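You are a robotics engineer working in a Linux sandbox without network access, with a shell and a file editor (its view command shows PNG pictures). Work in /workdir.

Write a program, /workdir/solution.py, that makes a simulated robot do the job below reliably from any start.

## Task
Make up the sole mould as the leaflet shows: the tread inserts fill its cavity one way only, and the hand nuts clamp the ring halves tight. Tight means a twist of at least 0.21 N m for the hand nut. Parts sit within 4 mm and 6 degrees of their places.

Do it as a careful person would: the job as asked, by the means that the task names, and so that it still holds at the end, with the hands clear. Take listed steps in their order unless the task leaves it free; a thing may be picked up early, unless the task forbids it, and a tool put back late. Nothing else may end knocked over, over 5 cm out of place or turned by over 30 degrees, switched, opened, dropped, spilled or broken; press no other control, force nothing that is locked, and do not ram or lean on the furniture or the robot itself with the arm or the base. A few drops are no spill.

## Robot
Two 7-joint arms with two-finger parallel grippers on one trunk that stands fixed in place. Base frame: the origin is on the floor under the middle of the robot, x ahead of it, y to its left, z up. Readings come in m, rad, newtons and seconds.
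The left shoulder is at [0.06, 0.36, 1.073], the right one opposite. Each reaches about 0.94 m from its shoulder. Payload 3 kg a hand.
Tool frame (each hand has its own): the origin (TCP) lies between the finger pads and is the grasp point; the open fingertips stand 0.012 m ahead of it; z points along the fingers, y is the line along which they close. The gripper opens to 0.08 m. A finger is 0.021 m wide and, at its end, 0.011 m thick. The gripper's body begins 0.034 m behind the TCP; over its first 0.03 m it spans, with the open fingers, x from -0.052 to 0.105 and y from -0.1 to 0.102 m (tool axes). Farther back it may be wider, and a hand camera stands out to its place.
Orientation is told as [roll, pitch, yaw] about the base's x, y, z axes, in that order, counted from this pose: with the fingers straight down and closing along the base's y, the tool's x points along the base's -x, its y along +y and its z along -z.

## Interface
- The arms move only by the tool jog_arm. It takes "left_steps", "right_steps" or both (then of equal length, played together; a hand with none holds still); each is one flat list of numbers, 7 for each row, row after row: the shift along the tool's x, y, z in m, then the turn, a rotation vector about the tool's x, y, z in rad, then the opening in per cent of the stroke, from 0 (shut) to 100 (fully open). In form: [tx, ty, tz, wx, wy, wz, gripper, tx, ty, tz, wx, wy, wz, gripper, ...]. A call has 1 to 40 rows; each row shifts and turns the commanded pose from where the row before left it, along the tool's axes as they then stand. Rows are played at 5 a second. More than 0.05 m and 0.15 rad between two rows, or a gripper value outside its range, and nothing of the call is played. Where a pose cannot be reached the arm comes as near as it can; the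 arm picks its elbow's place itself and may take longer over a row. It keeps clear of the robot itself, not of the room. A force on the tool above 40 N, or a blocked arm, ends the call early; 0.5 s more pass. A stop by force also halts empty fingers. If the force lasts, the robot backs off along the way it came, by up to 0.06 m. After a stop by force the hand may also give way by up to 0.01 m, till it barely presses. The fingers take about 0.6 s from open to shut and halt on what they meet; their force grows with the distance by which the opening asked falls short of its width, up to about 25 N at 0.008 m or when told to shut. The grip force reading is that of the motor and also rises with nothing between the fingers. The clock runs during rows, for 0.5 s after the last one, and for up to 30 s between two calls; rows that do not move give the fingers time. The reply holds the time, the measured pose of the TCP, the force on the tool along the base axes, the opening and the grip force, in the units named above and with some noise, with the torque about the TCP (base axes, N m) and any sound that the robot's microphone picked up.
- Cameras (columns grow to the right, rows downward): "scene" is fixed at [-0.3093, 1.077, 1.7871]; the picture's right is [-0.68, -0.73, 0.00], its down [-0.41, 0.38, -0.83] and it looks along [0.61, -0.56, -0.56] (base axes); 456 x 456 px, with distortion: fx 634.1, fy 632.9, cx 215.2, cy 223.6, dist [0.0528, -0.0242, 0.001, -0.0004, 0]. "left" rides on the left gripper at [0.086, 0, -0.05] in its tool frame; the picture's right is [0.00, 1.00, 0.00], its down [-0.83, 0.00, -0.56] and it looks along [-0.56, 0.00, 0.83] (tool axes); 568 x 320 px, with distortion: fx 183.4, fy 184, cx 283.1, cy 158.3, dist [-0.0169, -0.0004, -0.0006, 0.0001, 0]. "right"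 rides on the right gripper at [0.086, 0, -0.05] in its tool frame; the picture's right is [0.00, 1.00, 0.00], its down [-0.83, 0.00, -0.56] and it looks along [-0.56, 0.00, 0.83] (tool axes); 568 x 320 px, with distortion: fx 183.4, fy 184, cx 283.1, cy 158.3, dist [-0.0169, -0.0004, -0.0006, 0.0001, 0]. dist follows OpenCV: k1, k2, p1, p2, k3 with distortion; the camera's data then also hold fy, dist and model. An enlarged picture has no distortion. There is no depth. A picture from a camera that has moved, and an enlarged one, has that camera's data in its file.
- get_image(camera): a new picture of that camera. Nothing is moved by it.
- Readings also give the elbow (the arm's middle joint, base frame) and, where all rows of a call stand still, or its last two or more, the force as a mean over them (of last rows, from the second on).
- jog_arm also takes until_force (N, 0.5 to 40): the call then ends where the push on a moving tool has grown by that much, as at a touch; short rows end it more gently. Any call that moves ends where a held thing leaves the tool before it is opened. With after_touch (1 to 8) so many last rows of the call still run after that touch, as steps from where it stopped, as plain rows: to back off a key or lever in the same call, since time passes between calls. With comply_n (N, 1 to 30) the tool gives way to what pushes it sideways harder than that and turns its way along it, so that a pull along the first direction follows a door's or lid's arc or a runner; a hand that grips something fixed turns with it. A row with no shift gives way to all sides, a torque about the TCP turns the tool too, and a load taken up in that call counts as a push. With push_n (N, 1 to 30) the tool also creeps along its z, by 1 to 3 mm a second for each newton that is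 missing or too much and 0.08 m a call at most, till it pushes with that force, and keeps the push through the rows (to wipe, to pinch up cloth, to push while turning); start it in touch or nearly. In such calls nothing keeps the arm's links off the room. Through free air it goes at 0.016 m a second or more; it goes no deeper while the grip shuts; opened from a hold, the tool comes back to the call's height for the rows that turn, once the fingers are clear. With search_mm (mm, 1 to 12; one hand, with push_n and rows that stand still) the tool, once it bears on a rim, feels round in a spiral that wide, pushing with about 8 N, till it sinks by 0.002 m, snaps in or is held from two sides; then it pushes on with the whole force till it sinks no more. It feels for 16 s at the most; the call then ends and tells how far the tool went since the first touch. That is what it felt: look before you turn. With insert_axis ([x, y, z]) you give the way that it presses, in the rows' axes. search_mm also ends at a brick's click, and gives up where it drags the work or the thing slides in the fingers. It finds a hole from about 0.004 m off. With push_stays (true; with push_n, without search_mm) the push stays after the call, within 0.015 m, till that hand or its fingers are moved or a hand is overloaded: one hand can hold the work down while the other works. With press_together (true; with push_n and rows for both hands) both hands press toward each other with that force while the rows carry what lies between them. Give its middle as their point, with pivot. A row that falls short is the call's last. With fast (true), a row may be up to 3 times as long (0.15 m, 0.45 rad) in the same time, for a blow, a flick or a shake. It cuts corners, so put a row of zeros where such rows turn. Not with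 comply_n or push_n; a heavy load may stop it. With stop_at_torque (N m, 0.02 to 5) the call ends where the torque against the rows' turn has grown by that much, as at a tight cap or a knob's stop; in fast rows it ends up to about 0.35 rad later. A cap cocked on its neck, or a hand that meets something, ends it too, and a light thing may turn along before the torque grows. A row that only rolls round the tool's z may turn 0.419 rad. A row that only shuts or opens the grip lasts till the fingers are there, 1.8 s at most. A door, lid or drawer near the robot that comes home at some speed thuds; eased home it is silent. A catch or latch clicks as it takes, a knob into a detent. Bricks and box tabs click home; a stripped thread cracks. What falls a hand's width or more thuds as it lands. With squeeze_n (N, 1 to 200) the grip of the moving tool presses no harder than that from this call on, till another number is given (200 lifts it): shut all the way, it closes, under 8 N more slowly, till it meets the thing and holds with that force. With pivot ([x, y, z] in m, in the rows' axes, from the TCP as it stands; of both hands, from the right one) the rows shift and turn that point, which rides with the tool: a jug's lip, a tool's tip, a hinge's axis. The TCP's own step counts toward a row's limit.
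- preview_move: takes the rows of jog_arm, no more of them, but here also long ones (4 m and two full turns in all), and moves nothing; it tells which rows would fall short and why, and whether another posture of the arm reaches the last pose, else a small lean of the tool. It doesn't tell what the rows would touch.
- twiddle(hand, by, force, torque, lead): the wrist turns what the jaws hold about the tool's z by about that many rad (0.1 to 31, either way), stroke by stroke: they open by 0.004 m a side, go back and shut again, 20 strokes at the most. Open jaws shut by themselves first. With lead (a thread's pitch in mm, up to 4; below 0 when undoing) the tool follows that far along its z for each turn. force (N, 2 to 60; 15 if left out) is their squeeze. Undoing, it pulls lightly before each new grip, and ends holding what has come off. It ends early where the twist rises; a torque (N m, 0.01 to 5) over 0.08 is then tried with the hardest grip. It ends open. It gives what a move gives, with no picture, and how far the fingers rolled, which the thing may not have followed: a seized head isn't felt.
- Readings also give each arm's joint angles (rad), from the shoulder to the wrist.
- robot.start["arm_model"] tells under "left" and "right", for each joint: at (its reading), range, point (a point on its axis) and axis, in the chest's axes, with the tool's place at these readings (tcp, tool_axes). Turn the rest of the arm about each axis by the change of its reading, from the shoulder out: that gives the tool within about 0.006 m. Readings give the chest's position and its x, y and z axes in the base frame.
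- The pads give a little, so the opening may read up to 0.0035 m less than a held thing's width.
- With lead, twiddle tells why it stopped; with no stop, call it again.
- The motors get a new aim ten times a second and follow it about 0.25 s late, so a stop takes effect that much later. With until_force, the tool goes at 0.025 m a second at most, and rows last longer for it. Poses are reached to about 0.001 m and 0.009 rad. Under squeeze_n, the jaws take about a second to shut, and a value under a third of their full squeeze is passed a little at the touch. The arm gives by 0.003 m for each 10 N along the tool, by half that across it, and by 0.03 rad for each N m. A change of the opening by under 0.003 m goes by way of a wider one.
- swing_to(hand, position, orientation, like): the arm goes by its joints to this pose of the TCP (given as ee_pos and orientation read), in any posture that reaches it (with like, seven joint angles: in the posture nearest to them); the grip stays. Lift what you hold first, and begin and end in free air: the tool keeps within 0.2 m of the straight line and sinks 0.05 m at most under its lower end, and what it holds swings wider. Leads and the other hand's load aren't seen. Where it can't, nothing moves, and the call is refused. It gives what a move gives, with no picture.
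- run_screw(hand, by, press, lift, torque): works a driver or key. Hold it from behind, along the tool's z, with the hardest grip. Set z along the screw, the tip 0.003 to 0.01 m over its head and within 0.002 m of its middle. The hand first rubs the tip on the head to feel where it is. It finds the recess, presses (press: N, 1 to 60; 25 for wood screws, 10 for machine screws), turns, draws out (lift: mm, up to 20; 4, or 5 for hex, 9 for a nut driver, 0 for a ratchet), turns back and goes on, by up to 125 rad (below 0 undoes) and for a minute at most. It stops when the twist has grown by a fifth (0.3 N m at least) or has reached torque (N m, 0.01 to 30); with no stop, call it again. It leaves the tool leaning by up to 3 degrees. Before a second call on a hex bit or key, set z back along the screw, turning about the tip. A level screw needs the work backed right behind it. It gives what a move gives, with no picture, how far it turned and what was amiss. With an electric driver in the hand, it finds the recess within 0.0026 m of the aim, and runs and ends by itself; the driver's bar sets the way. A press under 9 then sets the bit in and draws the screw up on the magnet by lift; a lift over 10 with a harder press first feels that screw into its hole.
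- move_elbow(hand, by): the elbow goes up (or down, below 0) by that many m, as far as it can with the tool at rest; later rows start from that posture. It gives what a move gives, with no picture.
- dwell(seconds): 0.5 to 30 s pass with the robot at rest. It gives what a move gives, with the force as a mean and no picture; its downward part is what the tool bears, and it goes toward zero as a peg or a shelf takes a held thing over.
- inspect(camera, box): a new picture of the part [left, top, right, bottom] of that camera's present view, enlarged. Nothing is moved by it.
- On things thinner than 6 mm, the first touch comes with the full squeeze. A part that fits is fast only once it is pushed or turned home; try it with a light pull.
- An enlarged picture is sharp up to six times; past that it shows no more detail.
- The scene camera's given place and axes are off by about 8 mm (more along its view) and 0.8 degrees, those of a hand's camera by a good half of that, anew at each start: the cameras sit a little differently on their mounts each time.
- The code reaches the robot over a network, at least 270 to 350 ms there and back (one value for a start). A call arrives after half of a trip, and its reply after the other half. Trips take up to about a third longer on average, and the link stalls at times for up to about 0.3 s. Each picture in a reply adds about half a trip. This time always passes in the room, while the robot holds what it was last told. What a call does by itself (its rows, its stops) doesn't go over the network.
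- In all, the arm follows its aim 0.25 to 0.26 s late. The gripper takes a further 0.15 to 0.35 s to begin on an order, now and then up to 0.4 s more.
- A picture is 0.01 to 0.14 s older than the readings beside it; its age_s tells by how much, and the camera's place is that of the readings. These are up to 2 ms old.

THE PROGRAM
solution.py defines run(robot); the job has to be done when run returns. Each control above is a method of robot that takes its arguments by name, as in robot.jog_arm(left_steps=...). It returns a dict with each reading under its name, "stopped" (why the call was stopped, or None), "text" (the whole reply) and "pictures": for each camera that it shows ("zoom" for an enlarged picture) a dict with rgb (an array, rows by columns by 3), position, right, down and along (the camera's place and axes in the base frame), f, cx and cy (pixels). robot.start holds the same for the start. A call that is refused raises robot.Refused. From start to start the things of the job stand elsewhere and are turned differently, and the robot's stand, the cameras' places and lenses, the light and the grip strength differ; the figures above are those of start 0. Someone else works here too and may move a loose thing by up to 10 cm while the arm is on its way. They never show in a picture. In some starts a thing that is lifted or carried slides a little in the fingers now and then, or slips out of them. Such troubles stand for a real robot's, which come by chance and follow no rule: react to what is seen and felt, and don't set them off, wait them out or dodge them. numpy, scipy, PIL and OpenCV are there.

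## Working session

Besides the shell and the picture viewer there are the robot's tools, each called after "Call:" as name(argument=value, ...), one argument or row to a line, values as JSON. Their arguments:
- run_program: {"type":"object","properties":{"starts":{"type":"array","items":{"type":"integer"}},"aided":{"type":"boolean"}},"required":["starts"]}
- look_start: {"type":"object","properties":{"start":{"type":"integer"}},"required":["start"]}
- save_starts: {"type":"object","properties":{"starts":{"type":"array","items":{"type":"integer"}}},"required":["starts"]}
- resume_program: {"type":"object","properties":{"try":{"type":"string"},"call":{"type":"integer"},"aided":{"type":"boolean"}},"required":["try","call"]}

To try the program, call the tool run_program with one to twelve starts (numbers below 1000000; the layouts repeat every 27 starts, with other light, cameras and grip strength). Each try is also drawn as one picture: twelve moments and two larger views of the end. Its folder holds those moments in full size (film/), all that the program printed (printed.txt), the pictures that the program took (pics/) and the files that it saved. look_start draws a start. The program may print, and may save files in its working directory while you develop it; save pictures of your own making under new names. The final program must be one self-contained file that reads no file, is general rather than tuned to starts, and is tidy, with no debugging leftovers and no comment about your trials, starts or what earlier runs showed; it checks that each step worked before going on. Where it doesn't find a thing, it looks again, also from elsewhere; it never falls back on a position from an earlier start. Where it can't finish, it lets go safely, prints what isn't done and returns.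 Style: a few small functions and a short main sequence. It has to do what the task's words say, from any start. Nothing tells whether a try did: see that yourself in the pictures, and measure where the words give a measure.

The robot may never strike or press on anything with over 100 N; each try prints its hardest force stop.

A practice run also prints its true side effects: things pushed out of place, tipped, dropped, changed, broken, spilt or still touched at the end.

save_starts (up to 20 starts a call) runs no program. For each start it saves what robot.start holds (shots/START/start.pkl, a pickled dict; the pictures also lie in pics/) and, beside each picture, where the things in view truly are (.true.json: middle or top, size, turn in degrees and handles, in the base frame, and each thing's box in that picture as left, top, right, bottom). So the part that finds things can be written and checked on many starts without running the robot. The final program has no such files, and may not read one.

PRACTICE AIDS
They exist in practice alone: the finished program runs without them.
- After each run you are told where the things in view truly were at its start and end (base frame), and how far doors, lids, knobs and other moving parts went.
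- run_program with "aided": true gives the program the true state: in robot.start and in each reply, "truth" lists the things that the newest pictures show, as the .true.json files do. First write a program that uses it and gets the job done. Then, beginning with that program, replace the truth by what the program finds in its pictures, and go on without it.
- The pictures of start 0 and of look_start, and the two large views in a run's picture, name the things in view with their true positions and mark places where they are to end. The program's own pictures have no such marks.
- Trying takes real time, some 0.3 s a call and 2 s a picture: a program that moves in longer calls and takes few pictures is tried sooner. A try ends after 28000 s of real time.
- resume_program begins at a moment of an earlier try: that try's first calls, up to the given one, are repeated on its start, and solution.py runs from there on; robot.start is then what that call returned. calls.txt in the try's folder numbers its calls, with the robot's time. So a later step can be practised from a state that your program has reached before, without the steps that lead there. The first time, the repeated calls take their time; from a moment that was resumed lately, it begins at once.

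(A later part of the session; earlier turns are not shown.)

```bash
cd /workdir && cat src/a_geometry.py src/b_parts.py src/c_vision.py
```

```text
"""Make up the sole mould in the leaflet's order: inserts, size plug, pillars, ring halves, nuts.

Lengths are in metres, except in the tables of the parts' drawings, which are in millimetres.
A pose is (x, y, z, roll, pitch, yaw) in the base frame.
"""
from collections import namedtuple
from contextlib import contextmanager, suppress

import cv2
import numpy as np
from scipy.interpolate import CubicSpline
from scipy.ndimage import minimum_filter1d
from scipy.optimize import least_squares
from scipy.spatial.transform import Rotation

PI = np.pi
MM = 1e-3
UP = np.array([0.0, 0.0, 1.0])


# ---------------------------------------------------------------- geometry

def wrap(angle):
    return (angle + PI) % (2 * PI) - PI


def unit(vectors):
    return vectors / np.linalg.norm(vectors, axis=-1, keepdims=True)


def turn(pose):
    return Rotation.from_euler('xyz', pose[..., 3:]).as_matrix()


def place(pose, points):
    """Points of a thing's own frame in the base frame, for one pose or for many."""
    moved = np.asarray(points) @ np.swapaxes(turn(pose), -1, -2)
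    return moved + (pose[:3] if pose.ndim == 1 else pose[:, None, :3])


def upright(position, yaw=0.0):
    return np.array([*position, 0, 0, yaw], float)


def raised(pose, height):
    return pose + (0, 0, height, 0, 0, 0)


def compose(outer, inner):
    """A pose that is given in the frame of another, in the base frame."""
    angles = Rotation.from_matrix(turn(outer) @ turn(inner)).as_euler('xyz')
    return np.r_[place(outer, inner[:3]), angles]


def inverse(pose):
    back = turn(pose).T
    return np.r_[-back @ pose[:3], Rotation.from_matrix(back).as_euler('xyz')]


def tilt(pose):
    return np.arccos(min(turn(pose)[2, 2], 1))


def apart(first, second):
    """The level distance between two points or poses."""
    return np.linalg.norm(np.subtract(first[:2], second[:2]))


def area(points):
    """The area of the convex hull of these points, seen from above."""
    return cv2.contourArea(cv2.convexHull(np.float32(points[:, :2])))


def box(length, width):
    return np.array([(1, 1), (-1, 1), (-1, -1), (1, -1)]) * (length / 2, width / 2)


def polygon(across, sides=24, centre=(0, 0)):
    angles = (np.arange(sides) + 0.5) * 2 * PI / sides
    return np.c_[np.cos(angles), np.sin(angles)] * across / 2 / np.cos(PI / sides) + centre


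def hole(across, centre):
    return polygon(across, centre=centre)[::-1]


def cut(corners, degrees, offset):
    """What is left of a polygon behind the line with this normal and offset."""
    depth = offset - corners @ (np.cos(np.radians(degrees)), np.sin(np.radians(degrees)))
    kept = []
    for p, q, a, b in zip(corners, np.roll(corners, -1, 0), depth, np.roll(depth, -1)):
        kept += [p] * int(a >= 0) + ([p + (q - p) * a / (a - b)] if a * b < 0 else [])
    return np.array(kept)


def outline(corners, height, step):
    """Rows of (point, outward normal), evenly spread along a polygon that runs anticlockwise."""
    sides = np.roll(corners, -1, 0) - corners
    lengths = np.linalg.norm(sides, axis=1)
    ends = np.cumsum(lengths)
    along = np.arange(step / 2, ends[-1], step)
    i = np.searchsorted(ends, along)
    x, y = unit(sides[i]).T
    points = corners[i] + np.c_[x, y] * (along - ends[i] + lengths[i])[:, None]
    return np.c_[np.c_[points, 0 * x + height] * MM, y, -x, 0 * x]


# ---------------------------------------------------------------- the parts' drawings
# The mould's frame: origin in the middle of its top, x from heel to toe, y away from the robot.

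CAVITY = [(-123.2, -0.6), (-113.7, -20.9), (-89.9, -30.4), (-67.8, -31.6), (-33.2, -32.0),
          (-22.7, -33.4), (-10.3, -35.2), (22.6, -40.5), (39.6, -39.4), (58.8, -37.2),
          (75.5, -32.3), (119.2, -2.0), (123.2, 13.3), (116.6, 28.6), (74.7, 44.5), (60.3, 45.7),
          (39.3, 44.3), (18.1, 41.2), (2.8, 35.1), (-22.4, 25.1), (-51.9, 28.7), (-68.4, 31.0),
          (-91.1, 30.3), (-113.5, 21.1)]
CROSS_JOINTS = [(0, -200), (-7.84, -80.3), (8.08, -43.31), (-5.54, 8.22), (5.81, 44.17),
                (-6.53, 80.16), (0, 200)]           # normal and offset of the joints of the inserts
LONG_JOINT = (96.36, -1.81)
PILLAR_HOLES = [(-125, 60, -16), (-125, -60, -16), (125, 60, -16), (125, -60, -16)]
STUDS = [(-45, 56, 20), (-45, -56, 20)]             # where a nut's foot meets the thread
BRACKETS = [(-178, 0, -18), (178, 0, -18)]          # the screws that hold the mould to the bench
PERCH = dict(left=(-128, -47, 0), right=(82, -59, 0))   # where a level hand can set things down
PLUG_HOLE = (-25.6, -0.1, 0)                        # in the waist insert's frame
RACK = [(x, 28, -12) for x in (-66, -22, 22, 66)]   # the pillars' feet, in the tray's frame
MOULD_SIZE = (330, 163.5)
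BENCH, TRAY_TOP, MOULD_TOP = 0.740, 0.756, 0.770    # heights over the floor, in metres

# A tone weighs red, green and blue so that a thing is brighter than what lies round it.
TONES = dict(silver=(2, -1, 0), polished=(2, -1, 0), yellow=(2, -1, 0), blue=(-1, 0, 1.5),
             red=(1.5, -1, 0), navy=(-1.5, 0, 1.5), slate=(0, -1, 0), grey=(1, -2, 1))
Shape = namedtuple('Shape', 'colour edge')

# A part's origin is on its underside, below where it is gripped. There it has this width and so
# many sides. The TCP holds it at a height, and at yaws that leave the fingers room at its seat,
# into which it sinks by its depth. An insert goes down on a side that is still free.
Part = namedtuple('Part', 'name colour edge width sides height yaws depth seat free',
                  defaults=(None, None))
ALONG, ACROSS = (PI / 2, -PI / 2), (0,)


def sole(inset):
    """The cavity's outline, drawn in by inset."""
    rim = np.array(CAVITY + CAVITY[:1])
    along = np.r_[0, np.cumsum(np.linalg.norm(np.diff(rim, axis=0), axis=1))]
    curve, steps = CubicSpline(along, rim, bc_type='periodic'), np.arange(0, along[-1], 2.0)
    return curve(steps) + inset * unit(curve(steps, 1))[:, ::-1] * (-1, 1)


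def insert(name, colour, row, side, knob, width, sides, yaws, free):
    """An 8 mm plate with a knob on it."""
    (back, start), (front, end) = CROSS_JOINTS[row:row + 2]
    plate = cut(cut(sole(1.9), back + 180, -start - 0.55), front, end - 0.55)
    if side:
        plate = cut(plate, LONG_JOINT[0] + 90 * (1 + side), -side * LONG_JOINT[1] - 0.55)
    top = box(width - 1, 30) if sides == 2 else polygon(width - 1, sides)
    edge = np.r_[outline(plate - knob, 7.4, 2.5), outline(top, 20.6, 1.5)]
    return Part(name + ' insert', colour, edge, width * MM, sides, 0.0195, yaws, 0.01, (*knob, -10),
                np.r_[free, 0] * MM)


def ring_half(colour, side):
    """A 10 mm plate with a handle and three holes."""
    inner = sole(2.6)
    inner = np.roll(inner, -inner[:, 0].argmin(), 0)
    toe = inner[:, 0].argmax()
    ends = [(-145, 0), (-145, 75.3 * side), (145, 75.3 * side), (145, 11.7)]
    plate = np.r_[ends, inner[toe::-1]] if side < 0 else np.r_[ends[::-1], inner[:toe:-1]]
    handle = (15, 61 * side)
    rims = [plate] + [hole(11.2, at[:2]) for at in PILLAR_HOLES + STUDS if at[1] * side > 0]
    edge = np.vstack([outline(rim - handle, 10, 5) for rim in rims])
    return Part(colour + ' ring half', colour, edge, 0.052, 2, 0.0215, ALONG[1:], 0.028,
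                (*handle, 0))


def peg(name, colour, top, length, width, height, yaw, depth):
    """A round part that stands upright, with a top of this diameter."""
    edge = outline(polygon(top), length, top / 14)
    return Part(name, colour, edge, width * MM, 24, height * MM, (yaw,), depth * MM)


def figure(colour, *rims):
    return Shape(colour, np.vstack([outline(rim, height, 1.5) for rim, height in rims]))


def from_above(part, heading, slope):
    """How an insert looks when it is tipped over its edge at a heading, its knob toward x."""
    tipped = Rotation.from_euler('zy', (-heading, slope))
    solids = [tipped.apply(np.r_[rim, rim * (1, 1, 0.1)]) / MM for rim in plate_and_knob(part)]
    middle = (np.vstack(solids).max(0) + np.vstack(solids).min(0)) / 2
    hulls = [cv2.convexHull(np.float32((solid - middle)[:, :2]))[:, 0] for solid in solids]
    rows = [row for rim, other in (hulls, hulls[::-1]) for row in outline(rim, 15, 1.5)
            if cv2.pointPolygonTest(other, row[:2] / MM, False) < 0]
    return Shape(part.colour, np.array(rows))


def plate_and_knob(part):
    return np.split(part.edge[:, :3], [part.edge[:, 2].argmax()])


def tumbles(part):
    """The ways in which a tumbled insert may rest, each with its look from above."""
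    plate, knob = plate_and_knob(part)
    headings = np.radians(np.arange(0, 360, 4))
    ways = np.c_[np.cos(headings), np.sin(headings), 0 * headings].T
    rim = (plate @ ways).max(0)
    leans = np.arctan2(rim - (knob @ ways).max(0), knob[0, 2] - plate[0, 2])
    height = (rim - 0.8 * plate.mean(0) @ ways) * np.cos(leans)     # of the centre of mass
    stable = height == minimum_filter1d(height, 11, mode='wrap')
    return [(FOOT_UP, from_above(part, 0, PI))] + [
        (LYING, from_above(part, heading, PI / 2 + lean * share))
        for heading, lean in zip(headings[stable], leans[stable]) for share in (0, 1)]


MOULD = Shape('slate', outline(box(*MOULD_SIZE), -2, 5))
TRAY = Shape('silver', outline(box(168.5, 109), 0, 4))
INSERTS = [insert('heel tip', 'silver', 0, 0, (-96.6, 1.35), 11, 2, ALONG, (3, 0)),
           insert('heel', 'yellow', 1, 0, (-62.6, -2.75), 11, 2, ALONG, (2.5, 0)),
           insert('waist', 'silver', 2, 0, (-2.6, -1.2), 11, 2, ALONG, (2.5, -0.3)),
           insert('far toe', 'yellow', 5, 1, (97.4, 21.6), 15, 6, ALONG, (-2.5, -2)),
           insert('near toe', 'silver', 5, -1, (95.0, -5.2), 15, 6, ALONG, (-4, -1.5)),
           insert('far tread', 'silver', 4, 1, (62.3, 25.0), 15, 4, ACROSS, (-2.5, -2)),
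           insert('near tread', 'yellow', 4, -1, (62.5, -14.1), 15, 4, ACROSS, (-3, -1)),
           insert('far ball', 'yellow', 3, 1, (26.1, 20.3), 16, 24, ACROSS, (0, -3)),
           insert('near ball', 'silver', 3, -1, (26.65, -19.2), 16, 24, ACROSS, (0, -0.5))]
WAIST = INSERTS[2]
RINGS = BLUE_RING, RED_RING = ring_half('blue', -1), ring_half('red', 1)
PLUG = peg('size plug', 'blue', 13.4, 21.6, 13, 25, PI, 8)
PILLAR = peg('guide pillar', 'polished', 6.4, 38, 9, 34, 0.2 - PI / 2, 16)
NUT = peg('hand nut', 'black', 29.4, 20, 29, 21, PI, 8)

# The ways in which a dropped round part may rest: pitch, look from above, least contrast of that.
STANDING, LYING, FOOT_UP = 0, PI / 2, PI
RESTS = {PLUG.name: [(STANDING, figure('navy', (polygon(13.4), 21.6)), 0.9),
                     (FOOT_UP, figure('navy', (polygon(13.4), 21.6)), 0.92),
                     (LYING, figure('navy', (box(21.6, 13.6), 0)), 0.7)],
         PILLAR.name: [(STANDING, PILLAR, 0.8),
                       (LYING, figure('silver', (box(35, 4.5), 0), (box(38, 10)[::-1], 0)), 0.42)],
         NUT.name: [(FOOT_UP, figure('black', (polygon(29.4), 14), (polygon(18)[::-1], 20)), 0.8),
                    (STANDING, NUT, 0.6),
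                    (LYING, figure('black', (box(14.5, 29.4), 0)), 0.7)]}

# ---------------------------------------------------------------- seeing

MAT = np.array([110.0, 140.0, 118.0])               # the mat's colour in a balanced picture
FLAT = [0, 1, 5]                                    # the components of a pose that slide on a table
NEARBY = (0.005, 0.005, 0, 0, 0, 0.1)               # how far a pose may be off after a first look
RANDOM = np.random.default_rng(0)


def balance(rgb):
    """The gains that give the green mat its usual colour."""
    r, g, b = np.moveaxis(rgb.astype(float), 2, 0)
    mat = rgb[(g > 1.03 * r) & (g > 1.06 * b) & (b > 0.6 * g)]
    return MAT / np.median(mat, axis=0) if len(mat) > 1000 else np.ones(3)


class View:
    """A picture, free of distortion, with the place and the axes of its camera."""

    def __init__(self, picture, mount, gain):
        self.lens = np.array([[picture['f'], 0, picture['cx'] - 0.5],
                              [0, picture.get('fy', picture['f']), picture['cy'] - 0.5], [0, 0, 1]])
        self.rgb = np.float32(np.minimum(picture['rgb'] * gain, 255 * np.min(gain)))
        if 'dist' in picture:
            self.rgb = cv2.undistort(self.rgb, self.lens, np.array(picture['dist']))
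        self.rgb = cv2.GaussianBlur(self.rgb, (0, 0), 0.7)
        axes = np.column_stack([picture['right'], picture['down'], picture['along']])
        self.told = np.array(picture['position']), Rotation.from_matrix(axes).as_matrix()
        self.remount(mount)

    def remount(self, mount):
        """Allow for how the camera really sits on the hand."""
        position, axes = self.told
        self.position = position + axes @ mount[:3]
        self.axes = axes @ Rotation.from_rotvec(mount[3:]).as_matrix()

    def project(self, points):
        seen = (points - self.position) @ (self.axes @ self.lens.T)
        return seen[..., :2] / np.maximum(seen[..., 2:], 1e-3)

    def ground(self, pixels, height):
        """The points at this height that the pixels show."""
        rays = np.c_[pixels, np.ones(len(pixels))] @ np.linalg.inv(self.axes @ self.lens.T)
        return self.position + rays * (height - self.position[2]) / np.minimum(rays[:, 2:], -1e-3)

    def tone(self, colour):
        if colour == 'black':
            return -self.rgb.max(2) - 3 * np.ptp(self.rgb, axis=2)
        return self.rgb @ np.float32(TONES[colour])

    def mask(self, colour):
        r, g, b = np.moveaxis(self.rgb, 2, 0) + 1
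        return {'mat': lambda: (g > 1.1 * r) & (g > 1.05 * b) & (b > 0.6 * g),
                'yellow': lambda: (b < 0.7 * g) & (r > 0.95 * g) & (r < 1.8 * g) & (r > 60),
                'silver': lambda: (r > 0.92 * g) & (b > 0.8 * g) & (b < 1.25 * g) & (g > 110),
                'polished': lambda: (r > 0.92 * g) & (g > 145),
                'bright': lambda: r > 1.7 * np.percentile(r, 25),
                'blue': lambda: (b > 1.8 * r) & (b > 1.25 * g) & (b > 50),
                'red': lambda: (r > 2.2 * g) & (r > 50),
                'black': lambda: (g < 105) & (g < 1.12 * r) & (b < 1.4 * g) & (r < 1.4 * g),
                }[colour]().astype(np.uint8)

    def patches(self, shape, height):
        """The outlines, at this height, of the patches with about a shape's colour and size."""
        mask = cv2.morphologyEx(self.mask(shape.colour), cv2.MORPH_OPEN, np.ones((2, 2)))
        contours, _ = cv2.findContours(mask, cv2.RETR_EXTERNAL, cv2.CHAIN_APPROX_NONE)
        rims = [self.ground(contour[:, 0], height) for contour in contours]
        misfits = [abs(np.log(area(rim) / area(shape.edge) + 1e-6)) for rim in rims]
        return [rims[i] for i in np.argsort(misfits)
                if misfits[i] < 1 and 0.57 < rims[i][:, 0].mean() < 1.0]


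def sample(image, pixels):
    """The image's values at pixels of any place; not a number outside it."""
    flat = np.float32(pixels).reshape(-1, pixels.shape[-2], 2)
    values = cv2.remap(image, flat, None, cv2.INTER_LINEAR, borderValue=np.nan)
    return values.reshape(pixels.shape[:-1])


def contrast(view, shape, poses, gap):
    """For each pose and outline point: how clearly (-1 to 1) the tone falls across the outline."""
    points, normals = shape.edge[:, :3], shape.edge[:, 3:]
    tone = view.tone(shape.colour)
    inside, outside = (sample(tone, view.project(place(poses, points + normals * side)))
                       for side in (-gap, gap))
    return np.nan_to_num(np.tanh((inside - outside) / 30))


def search(views, shape, pose, spread, count=2000, gap=0.003):
    """The pose, within spread of this one, in which the outline fits best: sift and narrow down."""
    spread = np.array(spread, float)
    middle = np.r_[shape.edge[:, :2].mean(0), 0]
    shape = Shape(shape.colour, shape.edge - np.r_[middle, 0, 0, 0])
    size = np.linalg.norm(shape.edge[:, :2], axis=1).mean()
    poses = compose(pose, upright(middle)) + RANDOM.uniform(-1, 1, (count, 6)) * spread
    for gap in np.geomspace(gap, 0.0008, 5):
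        chunks = np.array_split(poses, len(poses) // 5000 + 1)
        scores = np.concatenate([sum(contrast(view, shape, chunk, gap).mean(1) for view in views)
                                 for chunk in chunks])
        best = poses[np.argsort(-scores)[:count // 40]]
        step = np.minimum(gap / 2 / np.array([1, 1, 1, size, size, size]), spread / 2)
        poses = np.r_[best, np.repeat(best, 20, 0) + RANDOM.normal(size=(20 * len(best), 6)) * step]
    return compose(best[0], upright(-middle))


def edges(view, shape, pose, reach, wanted=True):
    """The outline points that have an edge within reach, with that edge's pixel and normal."""
    points, normals = shape.edge[:, :3], shape.edge[:, 3:]
    pixels = view.project(place(pose, points))
    along = view.project(place(pose, points + np.cross(UP, normals) * MM)) - pixels
    across = unit(along + 1e-9)[:, ::-1] * (-1, 1)
    span = max(2, round(np.median(np.linalg.norm(along, axis=1)) * reach / MM))
    steps, tone = np.arange(-span - 0.75, span + 1, 0.5), view.tone(shape.colour)
    profile = sample(tone, pixels[:, None] + across[:, None] * steps[:, None])
    fall = np.nan_to_num(profile[:, :-3] - profile[:, 3:])
    peak = fall.argmax(1).clip(1, fall.shape[1] - 2)
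    a, b, c = (fall[np.arange(len(fall)), peak + k] for k in (-1, 0, 1))
    offset = steps[peak] + 0.75 + 0.25 * (a - c) / np.minimum(a - 2 * b + c, -1e-3)
    pixels = pixels + across * offset[:, None]
    slant = np.subtract(*sample(tone, pixels + 2 * unit(along + 1e-9) * [[[1]], [[-1]]]))
    good = wanted & (b > 6) & (b >= a) & (b >= c) & (abs(slant) < 0.7 * b)
    return points[good], pixels[good], across[good]


def misses(view, pose, found):
    """How far (mm) the outline points, in this pose, lie from the edges found for them."""
    points, pixels, across = found
    points = place(pose, points)
    scale = (points - view.position) @ view.axes[:, 2] / view.lens[0, 0] / MM
    return ((view.project(points) - pixels) * across).sum(1) * scale


def fit(views, shape, pose, free=FLAT, reaches=(0.002, 0.001)):
    """The pose refined in its free components, and the share of the outline that bears it out."""
    pose, free = pose.copy(), list(free)
    bounds = (pose + np.outer((-1, 1), (0.02, 0.02, 0.02, 0.3, 0.3, 0.3)))[:, free]
    for reach in reaches:
        found = [edges(view, shape, pose, reach) for view in views]

        def residuals(values):
            pose[free] = values
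            return np.concatenate([misses(view, pose, each) for view, each in zip(views, found)])
        if len(residuals(pose[free])) < 12:
            return pose, 0.0
        left = residuals(least_squares(residuals, pose[free], bounds=bounds, loss='cauchy',
                                       f_scale=0.3, x_scale='jac', max_nfev=20).x)
    return pose, (abs(left) < 0.7).sum() / len(shape.edge) / len(views)


def locate(views, shape, pose, spread=NEARBY, count=500, free=FLAT):
    """The shape's pose within spread of this one, and the share of its outline that is seen."""
    pose, _ = fit(views, shape, search(views, shape, pose, spread, count), free)
    return pose, np.mean([fit([view], shape, pose, (0, 1), [0.001])[1] for view in views])


def coloured(view, shape, pose):
    """The share of the band just inside the outline that has the shape's colour."""
    band = place(pose, shape.edge[:, :3] - shape.edge[:, 3:] * 0.002)
    return np.nan_to_num(sample(np.float32(view.mask(shape.colour)), view.project(band))).mean()


def changes(before, after):
    """The patches of pixels in which a picture differs from an earlier one from that place."""
    new, size = after.rgb, after.rgb.shape[1::-1]
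    warp = after.lens @ after.axes.T @ before.axes @ np.linalg.inv(before.lens)
    old = cv2.warpPerspective(before.rgb, warp, size, borderMode=cv2.BORDER_REPLICATE)
    shift, _ = cv2.phaseCorrelate(old[..., 1].copy(), new[..., 1].copy(),
                                  cv2.createHanningWindow(size, cv2.CV_32F))
    old = cv2.warpAffine(old, np.c_[np.eye(2), shift], size, borderMode=cv2.BORDER_REPLICATE)
    old *= np.median((new + 1) / (old + 1))
    glare = 0.9 * min(old.max(), new.max())
    old, new = (np.log(np.minimum(rgb, glare) + 30) for rgb in (old, new))
    change = np.maximum(new - cv2.dilate(old, None), cv2.erode(old, None) - new).max(2)
    mask = np.pad(np.uint8(change[6:-6, 6:-6] > 0.2), 6)
    mask = cv2.morphologyEx(mask, cv2.MORPH_CLOSE, np.ones((7, 7)))
    count, labels = cv2.connectedComponents(mask)
    return [np.argwhere(labels == i)[:, ::-1] for i in range(1, count)]


def lay_over(shape, point, yaw):
    """The pose that puts the middle of a shape's outline over a point."""
    return compose(upright(point, yaw), upright([*-shape.edge[:, :2].mean(0), 0]))


def silhouette(view, mould, reach):
    """The edges of those sides of the mould that stand out against the mat."""
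    points, normals = place(mould, MOULD.edge[:, :3]), MOULD.edge[:, 3:] @ turn(mould).T
    beyond = view.project(points + normals * (reach + 0.002))
    on_mat = sample(np.float32(view.mask('mat')), beyond) > 0.5
    facing_away = ((points - view.position) * normals).sum(1) > 0
    return edges(view, MOULD, mould, reach, on_mat & facing_away)


def adjust(views, mould):
    """The mould's pose and the camera's mounting that explain these views, and the typical miss.

    Each view may shift a little, since the hand's position is read with noise.
    """
    def residuals(values):
        mould[FLAT], shifts = values[6:9], values[9:].reshape(-1, 3)
        for view, shift in zip(views, shifts):
            view.remount(values[:6])
            view.position = view.position + shift
        return np.concatenate([misses(view, mould, each) for view, each in zip(views, found)]
                              + [shifts.ravel() / MM / 2])

    mould, values = mould.copy(), np.r_[np.zeros(6), mould[FLAT], np.zeros(3 * len(views))]
    for reach in (0.012, 0.005, 0.002):
        found = [silhouette(view, mould, reach) for view in views]
        values = least_squares(residuals, values, loss='soft_l1', f_scale=reach / MM / 5,
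                               x_scale='jac', max_nfev=20).x
        miss = np.median(abs(residuals(values)))
    return mould, values[:6], miss
```

```bash
cd /workdir && cat src/d_arm.py src/e_finding.py
```

```text
# ---------------------------------------------------------------- the arms

CAMERA = np.array([0.086, 0.0, -0.05])              # its place and its axes in the tool frame
CAMERA_AXES = np.array([[0, -0.827, -0.562], [1, 0, 0], [0, -0.562, 0.827]])
CLEAR = 0.845                                       # a hand this high passes over everything
POSTURE = [0, 0.4, 0, 1.9, 0, 0.85, -1.7]           # joint angles that are far from their ends


class Trouble(Exception):
    """A step went wrong in a way that another try may mend."""


class Unfinished(Exception):
    """The job can't go on."""


def tool_axes(pose):
    return turn(pose) * (-1, 1, -1)


class Arm:
    """An arm with its gripper and camera. Pitch leans the hand so that its camera's side rises."""

    def __init__(self, robot, side):
        self.robot, self.side, self.sign = robot, side, 1 if side == 'left' else -1
        self.shoulder = np.array([0.06, 0.36 * self.sign, 1.073])
        self.opening, self.holding, self.grip = 0.08, False, np.zeros(6)
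        self.blocked = []                           # poses that the fingers could not get down to
        self.mount, self.mould = np.zeros(6), None
        self.whole = robot.start['pictures'][side]
        self.read(robot.start)

    def read(self, reply):
        self.pose = self.unwound(np.r_[reply[self.side + '_ee_pos'],
                                       reply[self.side + '_orientation']])
        self.width = reply[self.side + '_gripper_width']
        self.joints = reply[self.side + '_joint angles']
        return reply.get('stopped') or ''

    def easy_yaw(self, pose):
        """The yaw that puts the wrist's roll in the middle of its range."""
        x, y = pose[:2] - self.shoulder[:2]
        return np.arctan2(y, x) - self.sign * PI / 4

    def unwound(self, pose):
        return np.r_[pose[:5], self.easy_yaw(pose) + wrap(pose[5] - self.easy_yaw(pose))]

    def overstretch(self, pose):
        """How much farther than the arm's length a pose needs the wrist to be."""
        fingers = tool_axes(pose)[:, 2]
        wrist = pose[:3] - 0.207 * fingers - self.shoulder
        stretch = np.hypot(wrist @ fingers, np.linalg.norm(np.cross(wrist, fingers)) - 0.088)
        return max(stretch - 0.714, 0)

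    def shortfall(self, pose):
        """How far a pose lies beyond the arm's reach and the wrist's roll; zero within them."""
        return self.overstretch(pose) + max(abs(wrap(pose[5] - self.easy_yaw(pose))) - 2.76, 0)

    def jog(self, rows, **options):
        """Play rows of shifts and turns. Tell whether a stop that the options ask for came."""
        rows = np.c_[rows, np.full(len(rows), self.opening / 0.0008)]
        for first in range(0, len(rows), 40):
            steps = {self.side + '_steps': rows[first:first + 40].ravel().tolist()}
            stop = self.read(self.robot.jog_arm(**steps, **options))
            if self.holding and (self.width < 0.005 or 'left the tool' in stop):
                self.holding = False
                raise Trouble('it slipped out of the fingers')
            if stop and not options:
                raise Trouble(stop)
            if stop:
                return True
        return False

    def line_to(self, goal, step):
        change = self.unwound(goal) - self.pose
        count = int(max(np.linalg.norm(change[:3]) / step, np.linalg.norm(change[3:]) / 0.13)) + 1
        return np.linspace(self.pose, self.pose + change, count + 1)

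    def follow(self, path, **options):
        axes = tool_axes(path)
        back = np.swapaxes(axes[:-1], 1, 2)
        shifts = (back @ np.diff(path[:, :3], axis=0)[..., None])[..., 0]
        turns = Rotation.from_matrix(back @ axes[1:]).as_rotvec()
        split = int(np.linalg.norm(shifts, axis=1).max() / 0.048) + 1
        return self.jog(np.repeat(np.c_[shifts, turns] / split, split, 0), **options)

    def go(self, goal, step=0.03, **options):
        return self.follow(self.line_to(goal, step), **options)

    def travel(self, goal):
        """Up, across and down to a pose; tell whether the hand got there.

        The way across bends inward where the arm is too short.
        """
        if self.pose[2] < CLEAR - 0.005:
            self.go(raised(self.pose, CLEAR - self.pose[2]))
        path = self.line_to(raised(goal, max(CLEAR - goal[2], 0)), 0.025)
        for pose in path[1:-1]:
            pose[:2] += unit(self.shoulder[:2] - pose[:2]) * 1.3 * self.overstretch(pose)
        self.follow(path)
        self.go(goal)
        return np.linalg.norm((self.unwound(goal) - self.pose) * (1, 1, 1, 0.1, 0.1, 0.1)) < 0.007

    def feel(self, shift, force):
        """Creep along a shift. Tell whether something was met on the way."""
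        return self.go(self.pose + np.r_[shift, 0, 0, 0], MM, until_force=force)

    def line_up(self, goal):
        """Come down to a pose from straight above, judging the line by several readings."""
        miss = goal[:2] - self.pose[:2]
        for _ in range(3):
            self.go(np.r_[self.pose[:2] + miss, raised(goal, 0.012)[2:]])
            line = []
            for height in (0.008, 0.004, 0):
                self.go(raised(self.pose, goal[2] + height - self.pose[2]), until_force=5)
                line.append(self.pose[:2])
            miss = goal[:2] - np.mean(line, axis=0)
            if np.linalg.norm(miss) < 0.0007:
                break

    def press(self, force, **options):
        """Push straight down, giving way as the options say."""
        down = (tool_axes(self.pose).T @ -UP).tolist()
        self.jog(np.zeros((12, 6)), push_n=force, insert_axis=down, **options)

    def set_fingers(self, opening):
        self.opening, self.holding = min(opening, 0.08), False
        self.jog(np.zeros((1, 6)))

    def aim(self, point, height, least_lean=0.2, yaw=PI):
        """Put the camera this high above a point, leaning the hand as far as the reach demands."""
        for lean in np.arange(least_lean, 0.65, 0.05):
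            pose = np.array([0, 0, 0, 0, lean, -self.sign * yaw], float)
            pose[:3] = point[:3] + UP * height - tool_axes(pose) @ CAMERA
            if not self.overstretch(pose):
                break
        self.travel(pose)

    def look(self, point=None, radius=0.045):
        """A whole picture, or an enlarged one of what lies round a point."""
        if point is None:
            picture = self.whole = self.robot.get_image(camera=self.side)['pictures'][self.side]
        else:
            seen = (tool_axes(self.pose).T @ (point[:3] - self.pose[:3]) - CAMERA) @ CAMERA_AXES
            scale, size = self.whole['f'] / seen[2], np.array(self.whole['rgb'].shape[1::-1])
            half = size * min(radius * scale / size[1], 0.5)
            middle = np.clip(size / 2 + seen[:2] * scale, half, size - half)
            window = np.r_[middle - half, middle + half].round().astype(int).tolist()
            picture = self.robot.inspect(camera=self.side, box=window)['pictures']['zoom']
        self.pose[:3] = picture['position'] - tool_axes(self.pose) @ CAMERA
        return View(picture, self.mount, balance(self.whole['rgb']))

    def park(self):
        """Move out of the way, and swing into a plain posture if the arm has wound itself up."""
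        rest, self.opening = upright([0.64, 0.47 * self.sign, 1], -self.sign * PI / 2), 0.08
        if apart(self.pose, rest) < 0.01:
            return
        self.go(raised(self.pose, max(CLEAR + 0.08 - self.pose[2], 0)))
        if not self.travel(rest) or self.wound_up():
            self.read(self.robot.swing_to(hand=self.side, position=rest[:3].tolist(),
                                          orientation=rest[3:].tolist(), like=POSTURE))

    def wound_up(self):
        return max(np.abs(self.joints)[[0, 2, 4]]) > 1.8 or self.joints[5] < 0


# ---------------------------------------------------------------- finding things

LEFT, MIDDLE, RIGHT = (0.75, 0.31), (0.72, 0.0), (0.69, -0.31)
FAR_LEFT, FAR_RIGHT = (0.84, 0.1), (0.82, -0.28)
SURVEYS = dict(left=[(0.76, 0.32, 0.19), (0.7, 0, 0.12)],       # middle and size of each picture
               right=[(0.7, -0.26, 0.12), (0.7, 0, 0.12)])
DROPPED = 0.763                                     # about the height at which a dropped plate lies
# Views of the mould: the camera's place ahead of it, to the arm's side and above it; lean and yaw.
MOULD_VIEWS = [(0, 0.12, 0.2, 0.4, PI), (0, -0.12, 0.2, 0.5, PI),
               (0.045, -0.095, 0.21, 0.3, PI + 0.8), (0.11, -0.07, 0.165, 0, PI),
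               (0.11, 0.12, 0.165, 0, PI), (0, 0.11, 0.165, 0, PI / 2),
               (0, 0.08, 0.27, 0.3, PI / 2), (-0.06, 0.1, 0.19, 0.3, 0),
               (-0.11, -0.11, 0.165, 0, 0), (-0.07, -0.09, 0.165, 0, -0.9)]


def lookouts(arm, first):
    """Places to look at in turn: the first, then the others on the arm's side, nearest first."""
    zones = [zone for zone in (LEFT, MIDDLE, RIGHT, FAR_LEFT, FAR_RIGHT)
             if zone[1] * arm.sign > -0.2 and zone != first]
    zones.sort(key=lambda zone: apart(zone, first))
    return [np.array([*zone, BENCH]) for zone in [first] + zones]


def find_mould(arm):
    """Look at the mould from several sides, which also shows how the camera sits on the hand."""
    rough = MOULD._replace(colour='grey')
    for lookout in lookouts(arm, MIDDLE):
        arm.aim(lookout, 0.39, 0.45)
        view = arm.look()
        pose = search([view], rough, upright([*lookout[:2], MOULD_TOP], -PI / 2),
                      (0.1, 0.1, 0.015, 0, 0, 0.2), 8000, 0.008)
        if contrast(view, rough, pose[None], 0.003).mean() < 0.4:
            continue
        pose[2], views = MOULD_TOP, []
        for ahead, aside, *stance in MOULD_VIEWS:
            arm.aim(pose[:3] + (ahead, aside * arm.sign, 0), *stance)
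            views.append(arm.look())
        mould, mount, miss = adjust(views, pose)
        if miss < 0.4:
            arm.mould, arm.mount = mould, mount
            return
    raise Unfinished('the mould was not found')


def on_mould(arm, millimetres):
    return compose(arm.mould, upright(np.multiply(millimetres, MM)))


def inside_mould(arm, points):
    """How far inside the mould's outline points lie; below zero outside it."""
    local = place(inverse(arm.mould), points)[..., :2]
    return (np.multiply(MOULD_SIZE, MM / 2) - abs(local)).min(-1)


def at_an_end(arm, point):
    """Whether a point lies close against the mould's heel end or its toe end."""
    return 0 < abs(place(inverse(arm.mould), point[:3])[0]) / MM - MOULD_SIZE[0] / 2 < 15


def floor_at(arm, point):
    return MOULD_TOP if inside_mould(arm, point[:3]) > 0 else BENCH


def radius(part):
    return max(0.5 * np.ptp(part.edge[:, 0]) - 0.02, 0.045)


def rivals(part):
    """The other parts for which an insert might be taken."""
    return [other for other in INSERTS
            if part in INSERTS and other.colour == part.colour and other is not part]


def match_plate(view, shape, middle):
    """The level pose, at any yaw, of a plate whose middle is near a point; the share seen of it."""
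    return locate([view], shape, lay_over(shape, middle, 0), (0.01, 0.01, 0, 0, 0, PI), 4000,
                  FLAT + [2])


def examine_plate(arm, part, guess):
    """The pose of an insert or ring half on the bench, unless what lies there is another part."""
    middle = place(guess, part.edge[:, :3].mean(0) * (1, 1, 0))
    view = arm.look(middle, radius(part))
    pose, share = match_plate(view, part, middle)
    plausible = share > 0.5 and abs(pose[2] - BENCH) < 0.015
    if plausible and all(match_plate(view, other, middle)[1] < share for other in rivals(part)):
        return upright(view.ground(view.project(pose[None, :3]), BENCH)[0], pose[5])


def lettering(view, plug):
    """The yaw of the number on the plug's top, or None if there is none on it."""
    grid = np.mgrid[-6:6:0.2, -6:6:0.2].reshape(2, -1).T * MM
    grid = grid[np.linalg.norm(grid, axis=1) < 0.0058]
    points = plug[:3] + np.c_[grid, np.full(len(grid), PLUG.edge[0, 2])]
    red = sample(view.rgb[..., 0].copy(), view.project(points)[None])[0]
    ink = grid[red >= (red.max() + np.median(red)) / 2]
    if np.percentile(red, 90) > np.median(red) + 50:
        axes = np.linalg.eigh(np.cov(ink.T))[1]
        across, along = ((ink - ink.mean(0)) @ axes).T
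        x, y = axes[:, 1] * -np.sign(along @ across ** 2)   # the first digit is the broader one
        return np.arctan2(y, x)


def examine_peg(arm, part, guess):
    """The pose of an upright round part, from straight above, or None if it isn't there."""
    top = raised(guess, part.edge[0, 2])
    arm.aim(top, 0.14)
    view = arm.look(top, 0.03)
    off = 0.003 if part is PILLAR else 0.012
    pose, share = locate([view], part, guess, (off, off, 0, 0, 0, 0), 2000, (0, 1))
    yaw = lettering(view, pose) if part is PLUG else guess[5]
    if share > 0.55 and coloured(view, part, pose) > 0.4 and yaw is not None:
        return upright(pose[:3], yaw)


def rack(view):
    """The places in the tray's rack that still hold a pillar."""
    for patch in view.patches(TRAY, TRAY_TOP):
        tray, share = locate([view], TRAY, upright(patch.mean(0), -PI / 2),
                             (0.015, 0.015, 0, 0, 0, 0.2), 4000)
        if share > 0.4:
            return [compose(tray, upright(np.multiply(foot, MM))) for foot in RACK]
    return []


def guesses(arm, part):
    """Where, off the mould, a whole picture suggests that the part may be."""
    view = arm.look()
    if part is PILLAR:
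        return rack(view)
    level, top = (BENCH, 0.008) if part.seat else (TRAY_TOP, 0.018)
    middles = [patch.mean(0) - UP * top for patch in view.patches(part, level + top)]
    return [lay_over(part, middle, -PI / 2) for middle in middles if inside_mould(arm, middle) < 0]


def look_round(arm, part, zone):
    """The pose of a part that waits off the mould, in its zone or in another one."""
    for lookout in lookouts(arm, zone):
        arm.aim(lookout, *((0.36, 0.4) if part.seat else (0.25, 0.3)))
        for guess in guesses(arm, part):
            pose = (examine_plate if part.seat else examine_peg)(arm, part, guess)
            if pose is not None:
                return pose


def find(arm, part, zone, trail):
    """The part's pose: look where the hand may have left it, then all round."""
    arm.opening = 0.08
    if part in INSERTS:
        trail = [upright((*patch.mean(0)[:2], DROPPED)) for patch in trail]
    looks = [(look_near if part.seat else look_for_peg, spot) for spot in trail]
    looks += [(look_round, zone)] + [(look_for_tumbled, spot) for spot in trail if part in INSERTS]
    for look, spot in looks:
        pose = look(arm, part, spot)
        if pose is not None:
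            return pose


def free_spot(arm):
    """A place on the mat, in easy reach, that has room for an insert."""
    arm.aim(np.array([*LEFT, BENCH]), 0.36, 0.4)
    view = arm.look()
    x, y = np.mgrid[0.58:0.86:0.002, 0.15:0.53:0.002]
    grid = np.stack([x, y, np.full_like(x, BENCH)], -1)
    taken = np.uint8(~(sample(np.float32(view.mask('mat')), view.project(grid)) > 0.5))
    room = cv2.distanceTransform(1 - cv2.morphologyEx(taken, cv2.MORPH_OPEN, np.ones((7, 7))),
                                 cv2.DIST_L2, 3)
    merit = np.minimum(room * 0.002, 0.06) - 0.15 * np.hypot(2 * (x - 0.7), y - 0.32)
    return grid.reshape(-1, 3)[merit.argmax()]


def stereo(arm, point, size):
    """Two enlarged pictures from above, one from each side of a point."""
    views, arm.opening = [], 0.08
    for aside in (0.05, -0.05):
        arm.aim(np.array([point[0], point[1] + aside, MOULD_TOP]), 0.17)
        views.append(arm.look(point, size))
    return views


def best_of(fits):
    return max(fits, key=lambda pose_and_share: pose_and_share[1])


def settle(views, part, pose):
    """A plate's pose close to this one, level or not, and the share of its outline that is seen."""
    slant = 0.25 if part in INSERTS else 0.05
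    return locate(views, part, pose, (0.005, 0.005, 0.005, slant, slant, 0.1), 3000, range(6))


def look_near(arm, part, spot):
    """The pose of a plate that has come to rest near this pose, or None if it isn't there."""
    def attempt(shape, position, across, height):
        return settle(views, shape, search(views, shape, upright(position, spot[5]),
                                           (across, across, height, slant, slant, spin), 8000))

    def closely(shape):
        return best_of([attempt(shape, position, 0.006, 0.004) for _ in range(4)])
    views = stereo(arm, spot, radius(part) + 0.035)
    slant, spin, step = (0.35, PI, 0.008) if part in INSERTS else (0.1, 0.4, 0.028)
    rough = best_of([settle(views, part, spot)]
                    + [attempt(part, spot[:3] + (x, y, 0), 0.015, 0.023)
                       for x in (-step, 0, step) for y in (-step, 0, step)])
    position = rough[0][:3]
    pose, share = best_of([rough, closely(part)])
    if share < 0.55 or any(closely(other)[1] > share for other in rivals(part)):
        return None
    flat = tilt(pose) < 0.07 and pose[2] < BENCH + 0.005
    return upright((*pose[:2], BENCH), pose[5]) if flat else pose


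def perched(arm, point):
    return apart(point, on_mould(arm, PERCH[arm.side])) < 0.022


def look_for_tumbled(arm, part, spot):
    """The pose of an insert that rests on its edge or its knob near a spot, or None.

    Which way it leans is hard to see, so on the perch it is taken to lean away from the robot:
    tipped the same way each time, it comes upright.
    """
    def attempt(pitch, shape):
        pose = search([view], shape, upright(spot), (reach, reach, 0.01, 0, 0, PI), count)
        clearness = contrast(view, shape, pose[None], 1.5 * MM).mean()
        yaw = wrap(2 * pose[5]) / 2 if perched(arm, pose) else pose[5]
        return np.r_[pose[:4], pitch, yaw], clearness * (coloured(view, shape, pose) > 0.12)
    for reach, count in ((0.022, 6000), (0.006, 3000)):
        spot = np.r_[spot[:2], floor_at(arm, spot)]
        arm.aim(spot, 0.3)
        view = arm.look(spot, reach + 0.04)
        spot, clearness = best_of([attempt(*rest) for rest in tumbles(part)])
    standing = max(match_plate(view, other, spot[:3])[1] for other in rivals(part))
    if clearness > 0.45 and standing < 0.55:
        return spot


def survey(arm):
    """Pictures of the arm's side and of the mould, always from the same two places."""
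    views, arm.opening = [], 0.08
    for x, y, size in SURVEYS[arm.side]:
        arm.aim(np.array([0.72, y, BENCH]), 0.28, 0.35)
        views.append(arm.look(np.array([x, y, TRAY_TOP]), size))
    return views


def changed_since(arm, before):
    """The largest patches that have changed since a survey, with a point for each pixel."""
    patches = []
    for old, new in zip(before, survey(arm)):
        for pixels in changes(old, new):
            high, low = new.ground(pixels, MOULD_TOP + 0.008), new.ground(pixels, TRAY_TOP)
            patches.append(high if inside_mould(arm, high.mean(0)) > 0 else low)
    patches = [patch for patch in sorted(patches, key=len)[:-5:-1] if len(patch) > 60]
    return sorted(patches, key=lambda patch: not perched(arm, patch.mean(0)))


def look_for_peg(arm, part, patch):
    """The pose of a round part that stands or lies loose in a patch, or None if there is none."""
    def loose(pose):
        fixed = place(arm.mould, np.multiply(PILLAR_HOLES + STUDS + BRACKETS, MM))
        return pose is not None and min(apart(pose, at) for at in fixed) > 0.005
    spot = patch.mean(0)
    views = stereo(arm, spot, 0.045)
    arm.aim(spot, 0.16)
    above = arm.look(spot)
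    for pitch, shape, least in RESTS[part.name][:3 if len(patch) > 350 else 1]:
        pose = search(views + [above] * 2, shape, upright(spot, -1.1),
                      (0.015, 0.015, 0.02, 0, 0, PI / 2 * (pitch == LYING)), 15000)
        if contrast(above, shape, pose[None], MM).mean() > least and loose(pose):
            if pitch != STANDING:
                return np.r_[pose[:4], pitch, pose[5]]
            pose = fit(views + [above], shape, upright(pose[:3], -PI / 2), range(3))[0]
            pose = examine_peg(arm, part, pose)
            if loose(pose):
                return pose


def plug_hole(arm):
    """The hole in the waist insert, as it lies now."""
    seat = on_mould(arm, WAIST.seat)
    for height in (0.17, 0.15, 0.19):
        arm.aim(seat, height)
        pose, share = locate([arm.look(seat)], WAIST, seat)
        if share > 0.4:
            return compose(pose, upright(np.multiply(PLUG_HOLE, MM)))
    raise Unfinished('the waist insert is not in its seat')


def seat_of(arm, part, spot):
    return plug_hole(arm) if part is PLUG else on_mould(arm, spot)


def seen_down(arm, part, seat):
    """The pose of a part that is seen down in its seat or close by; None if it isn't."""
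    if not part.seat:
        return examine_peg(arm, part, seat)
    views = stereo(arm, seat, radius(part))
    pose, share = settle(views, part, seat)
    level = locate(views, part, seat, (0.005, 0.005, 0.003, 0, 0, 0.1), 1500, FLAT + [2])
    if level[1] > share - 0.05:
        pose, share = level
    look = Shape('bright', part.edge) if part in INSERTS else part     # glare may bleach an insert
    seen = share > 0.42 and max(coloured(view, look, pose) for view in views) > 0.6
    if seen and pose[2] < seat[2] + 0.005 and tilt(pose) < 0.09:
        return upright((*pose[:2], seat[2]), pose[5])


def close_to(pose, seat, distance, angle):
    return apart(pose, seat) < distance and abs(wrap(pose[5] - seat[5])) < angle


def sits(arm, part, seat):
    """Whether the part is seen down in its seat."""
    pose = seen_down(arm, part, seat)
    allowed = 0.0035 if part in INSERTS + [PLUG] else 0.004
    return pose is not None and close_to(pose, seat, allowed, PI if part is PLUG else 0.08)
```

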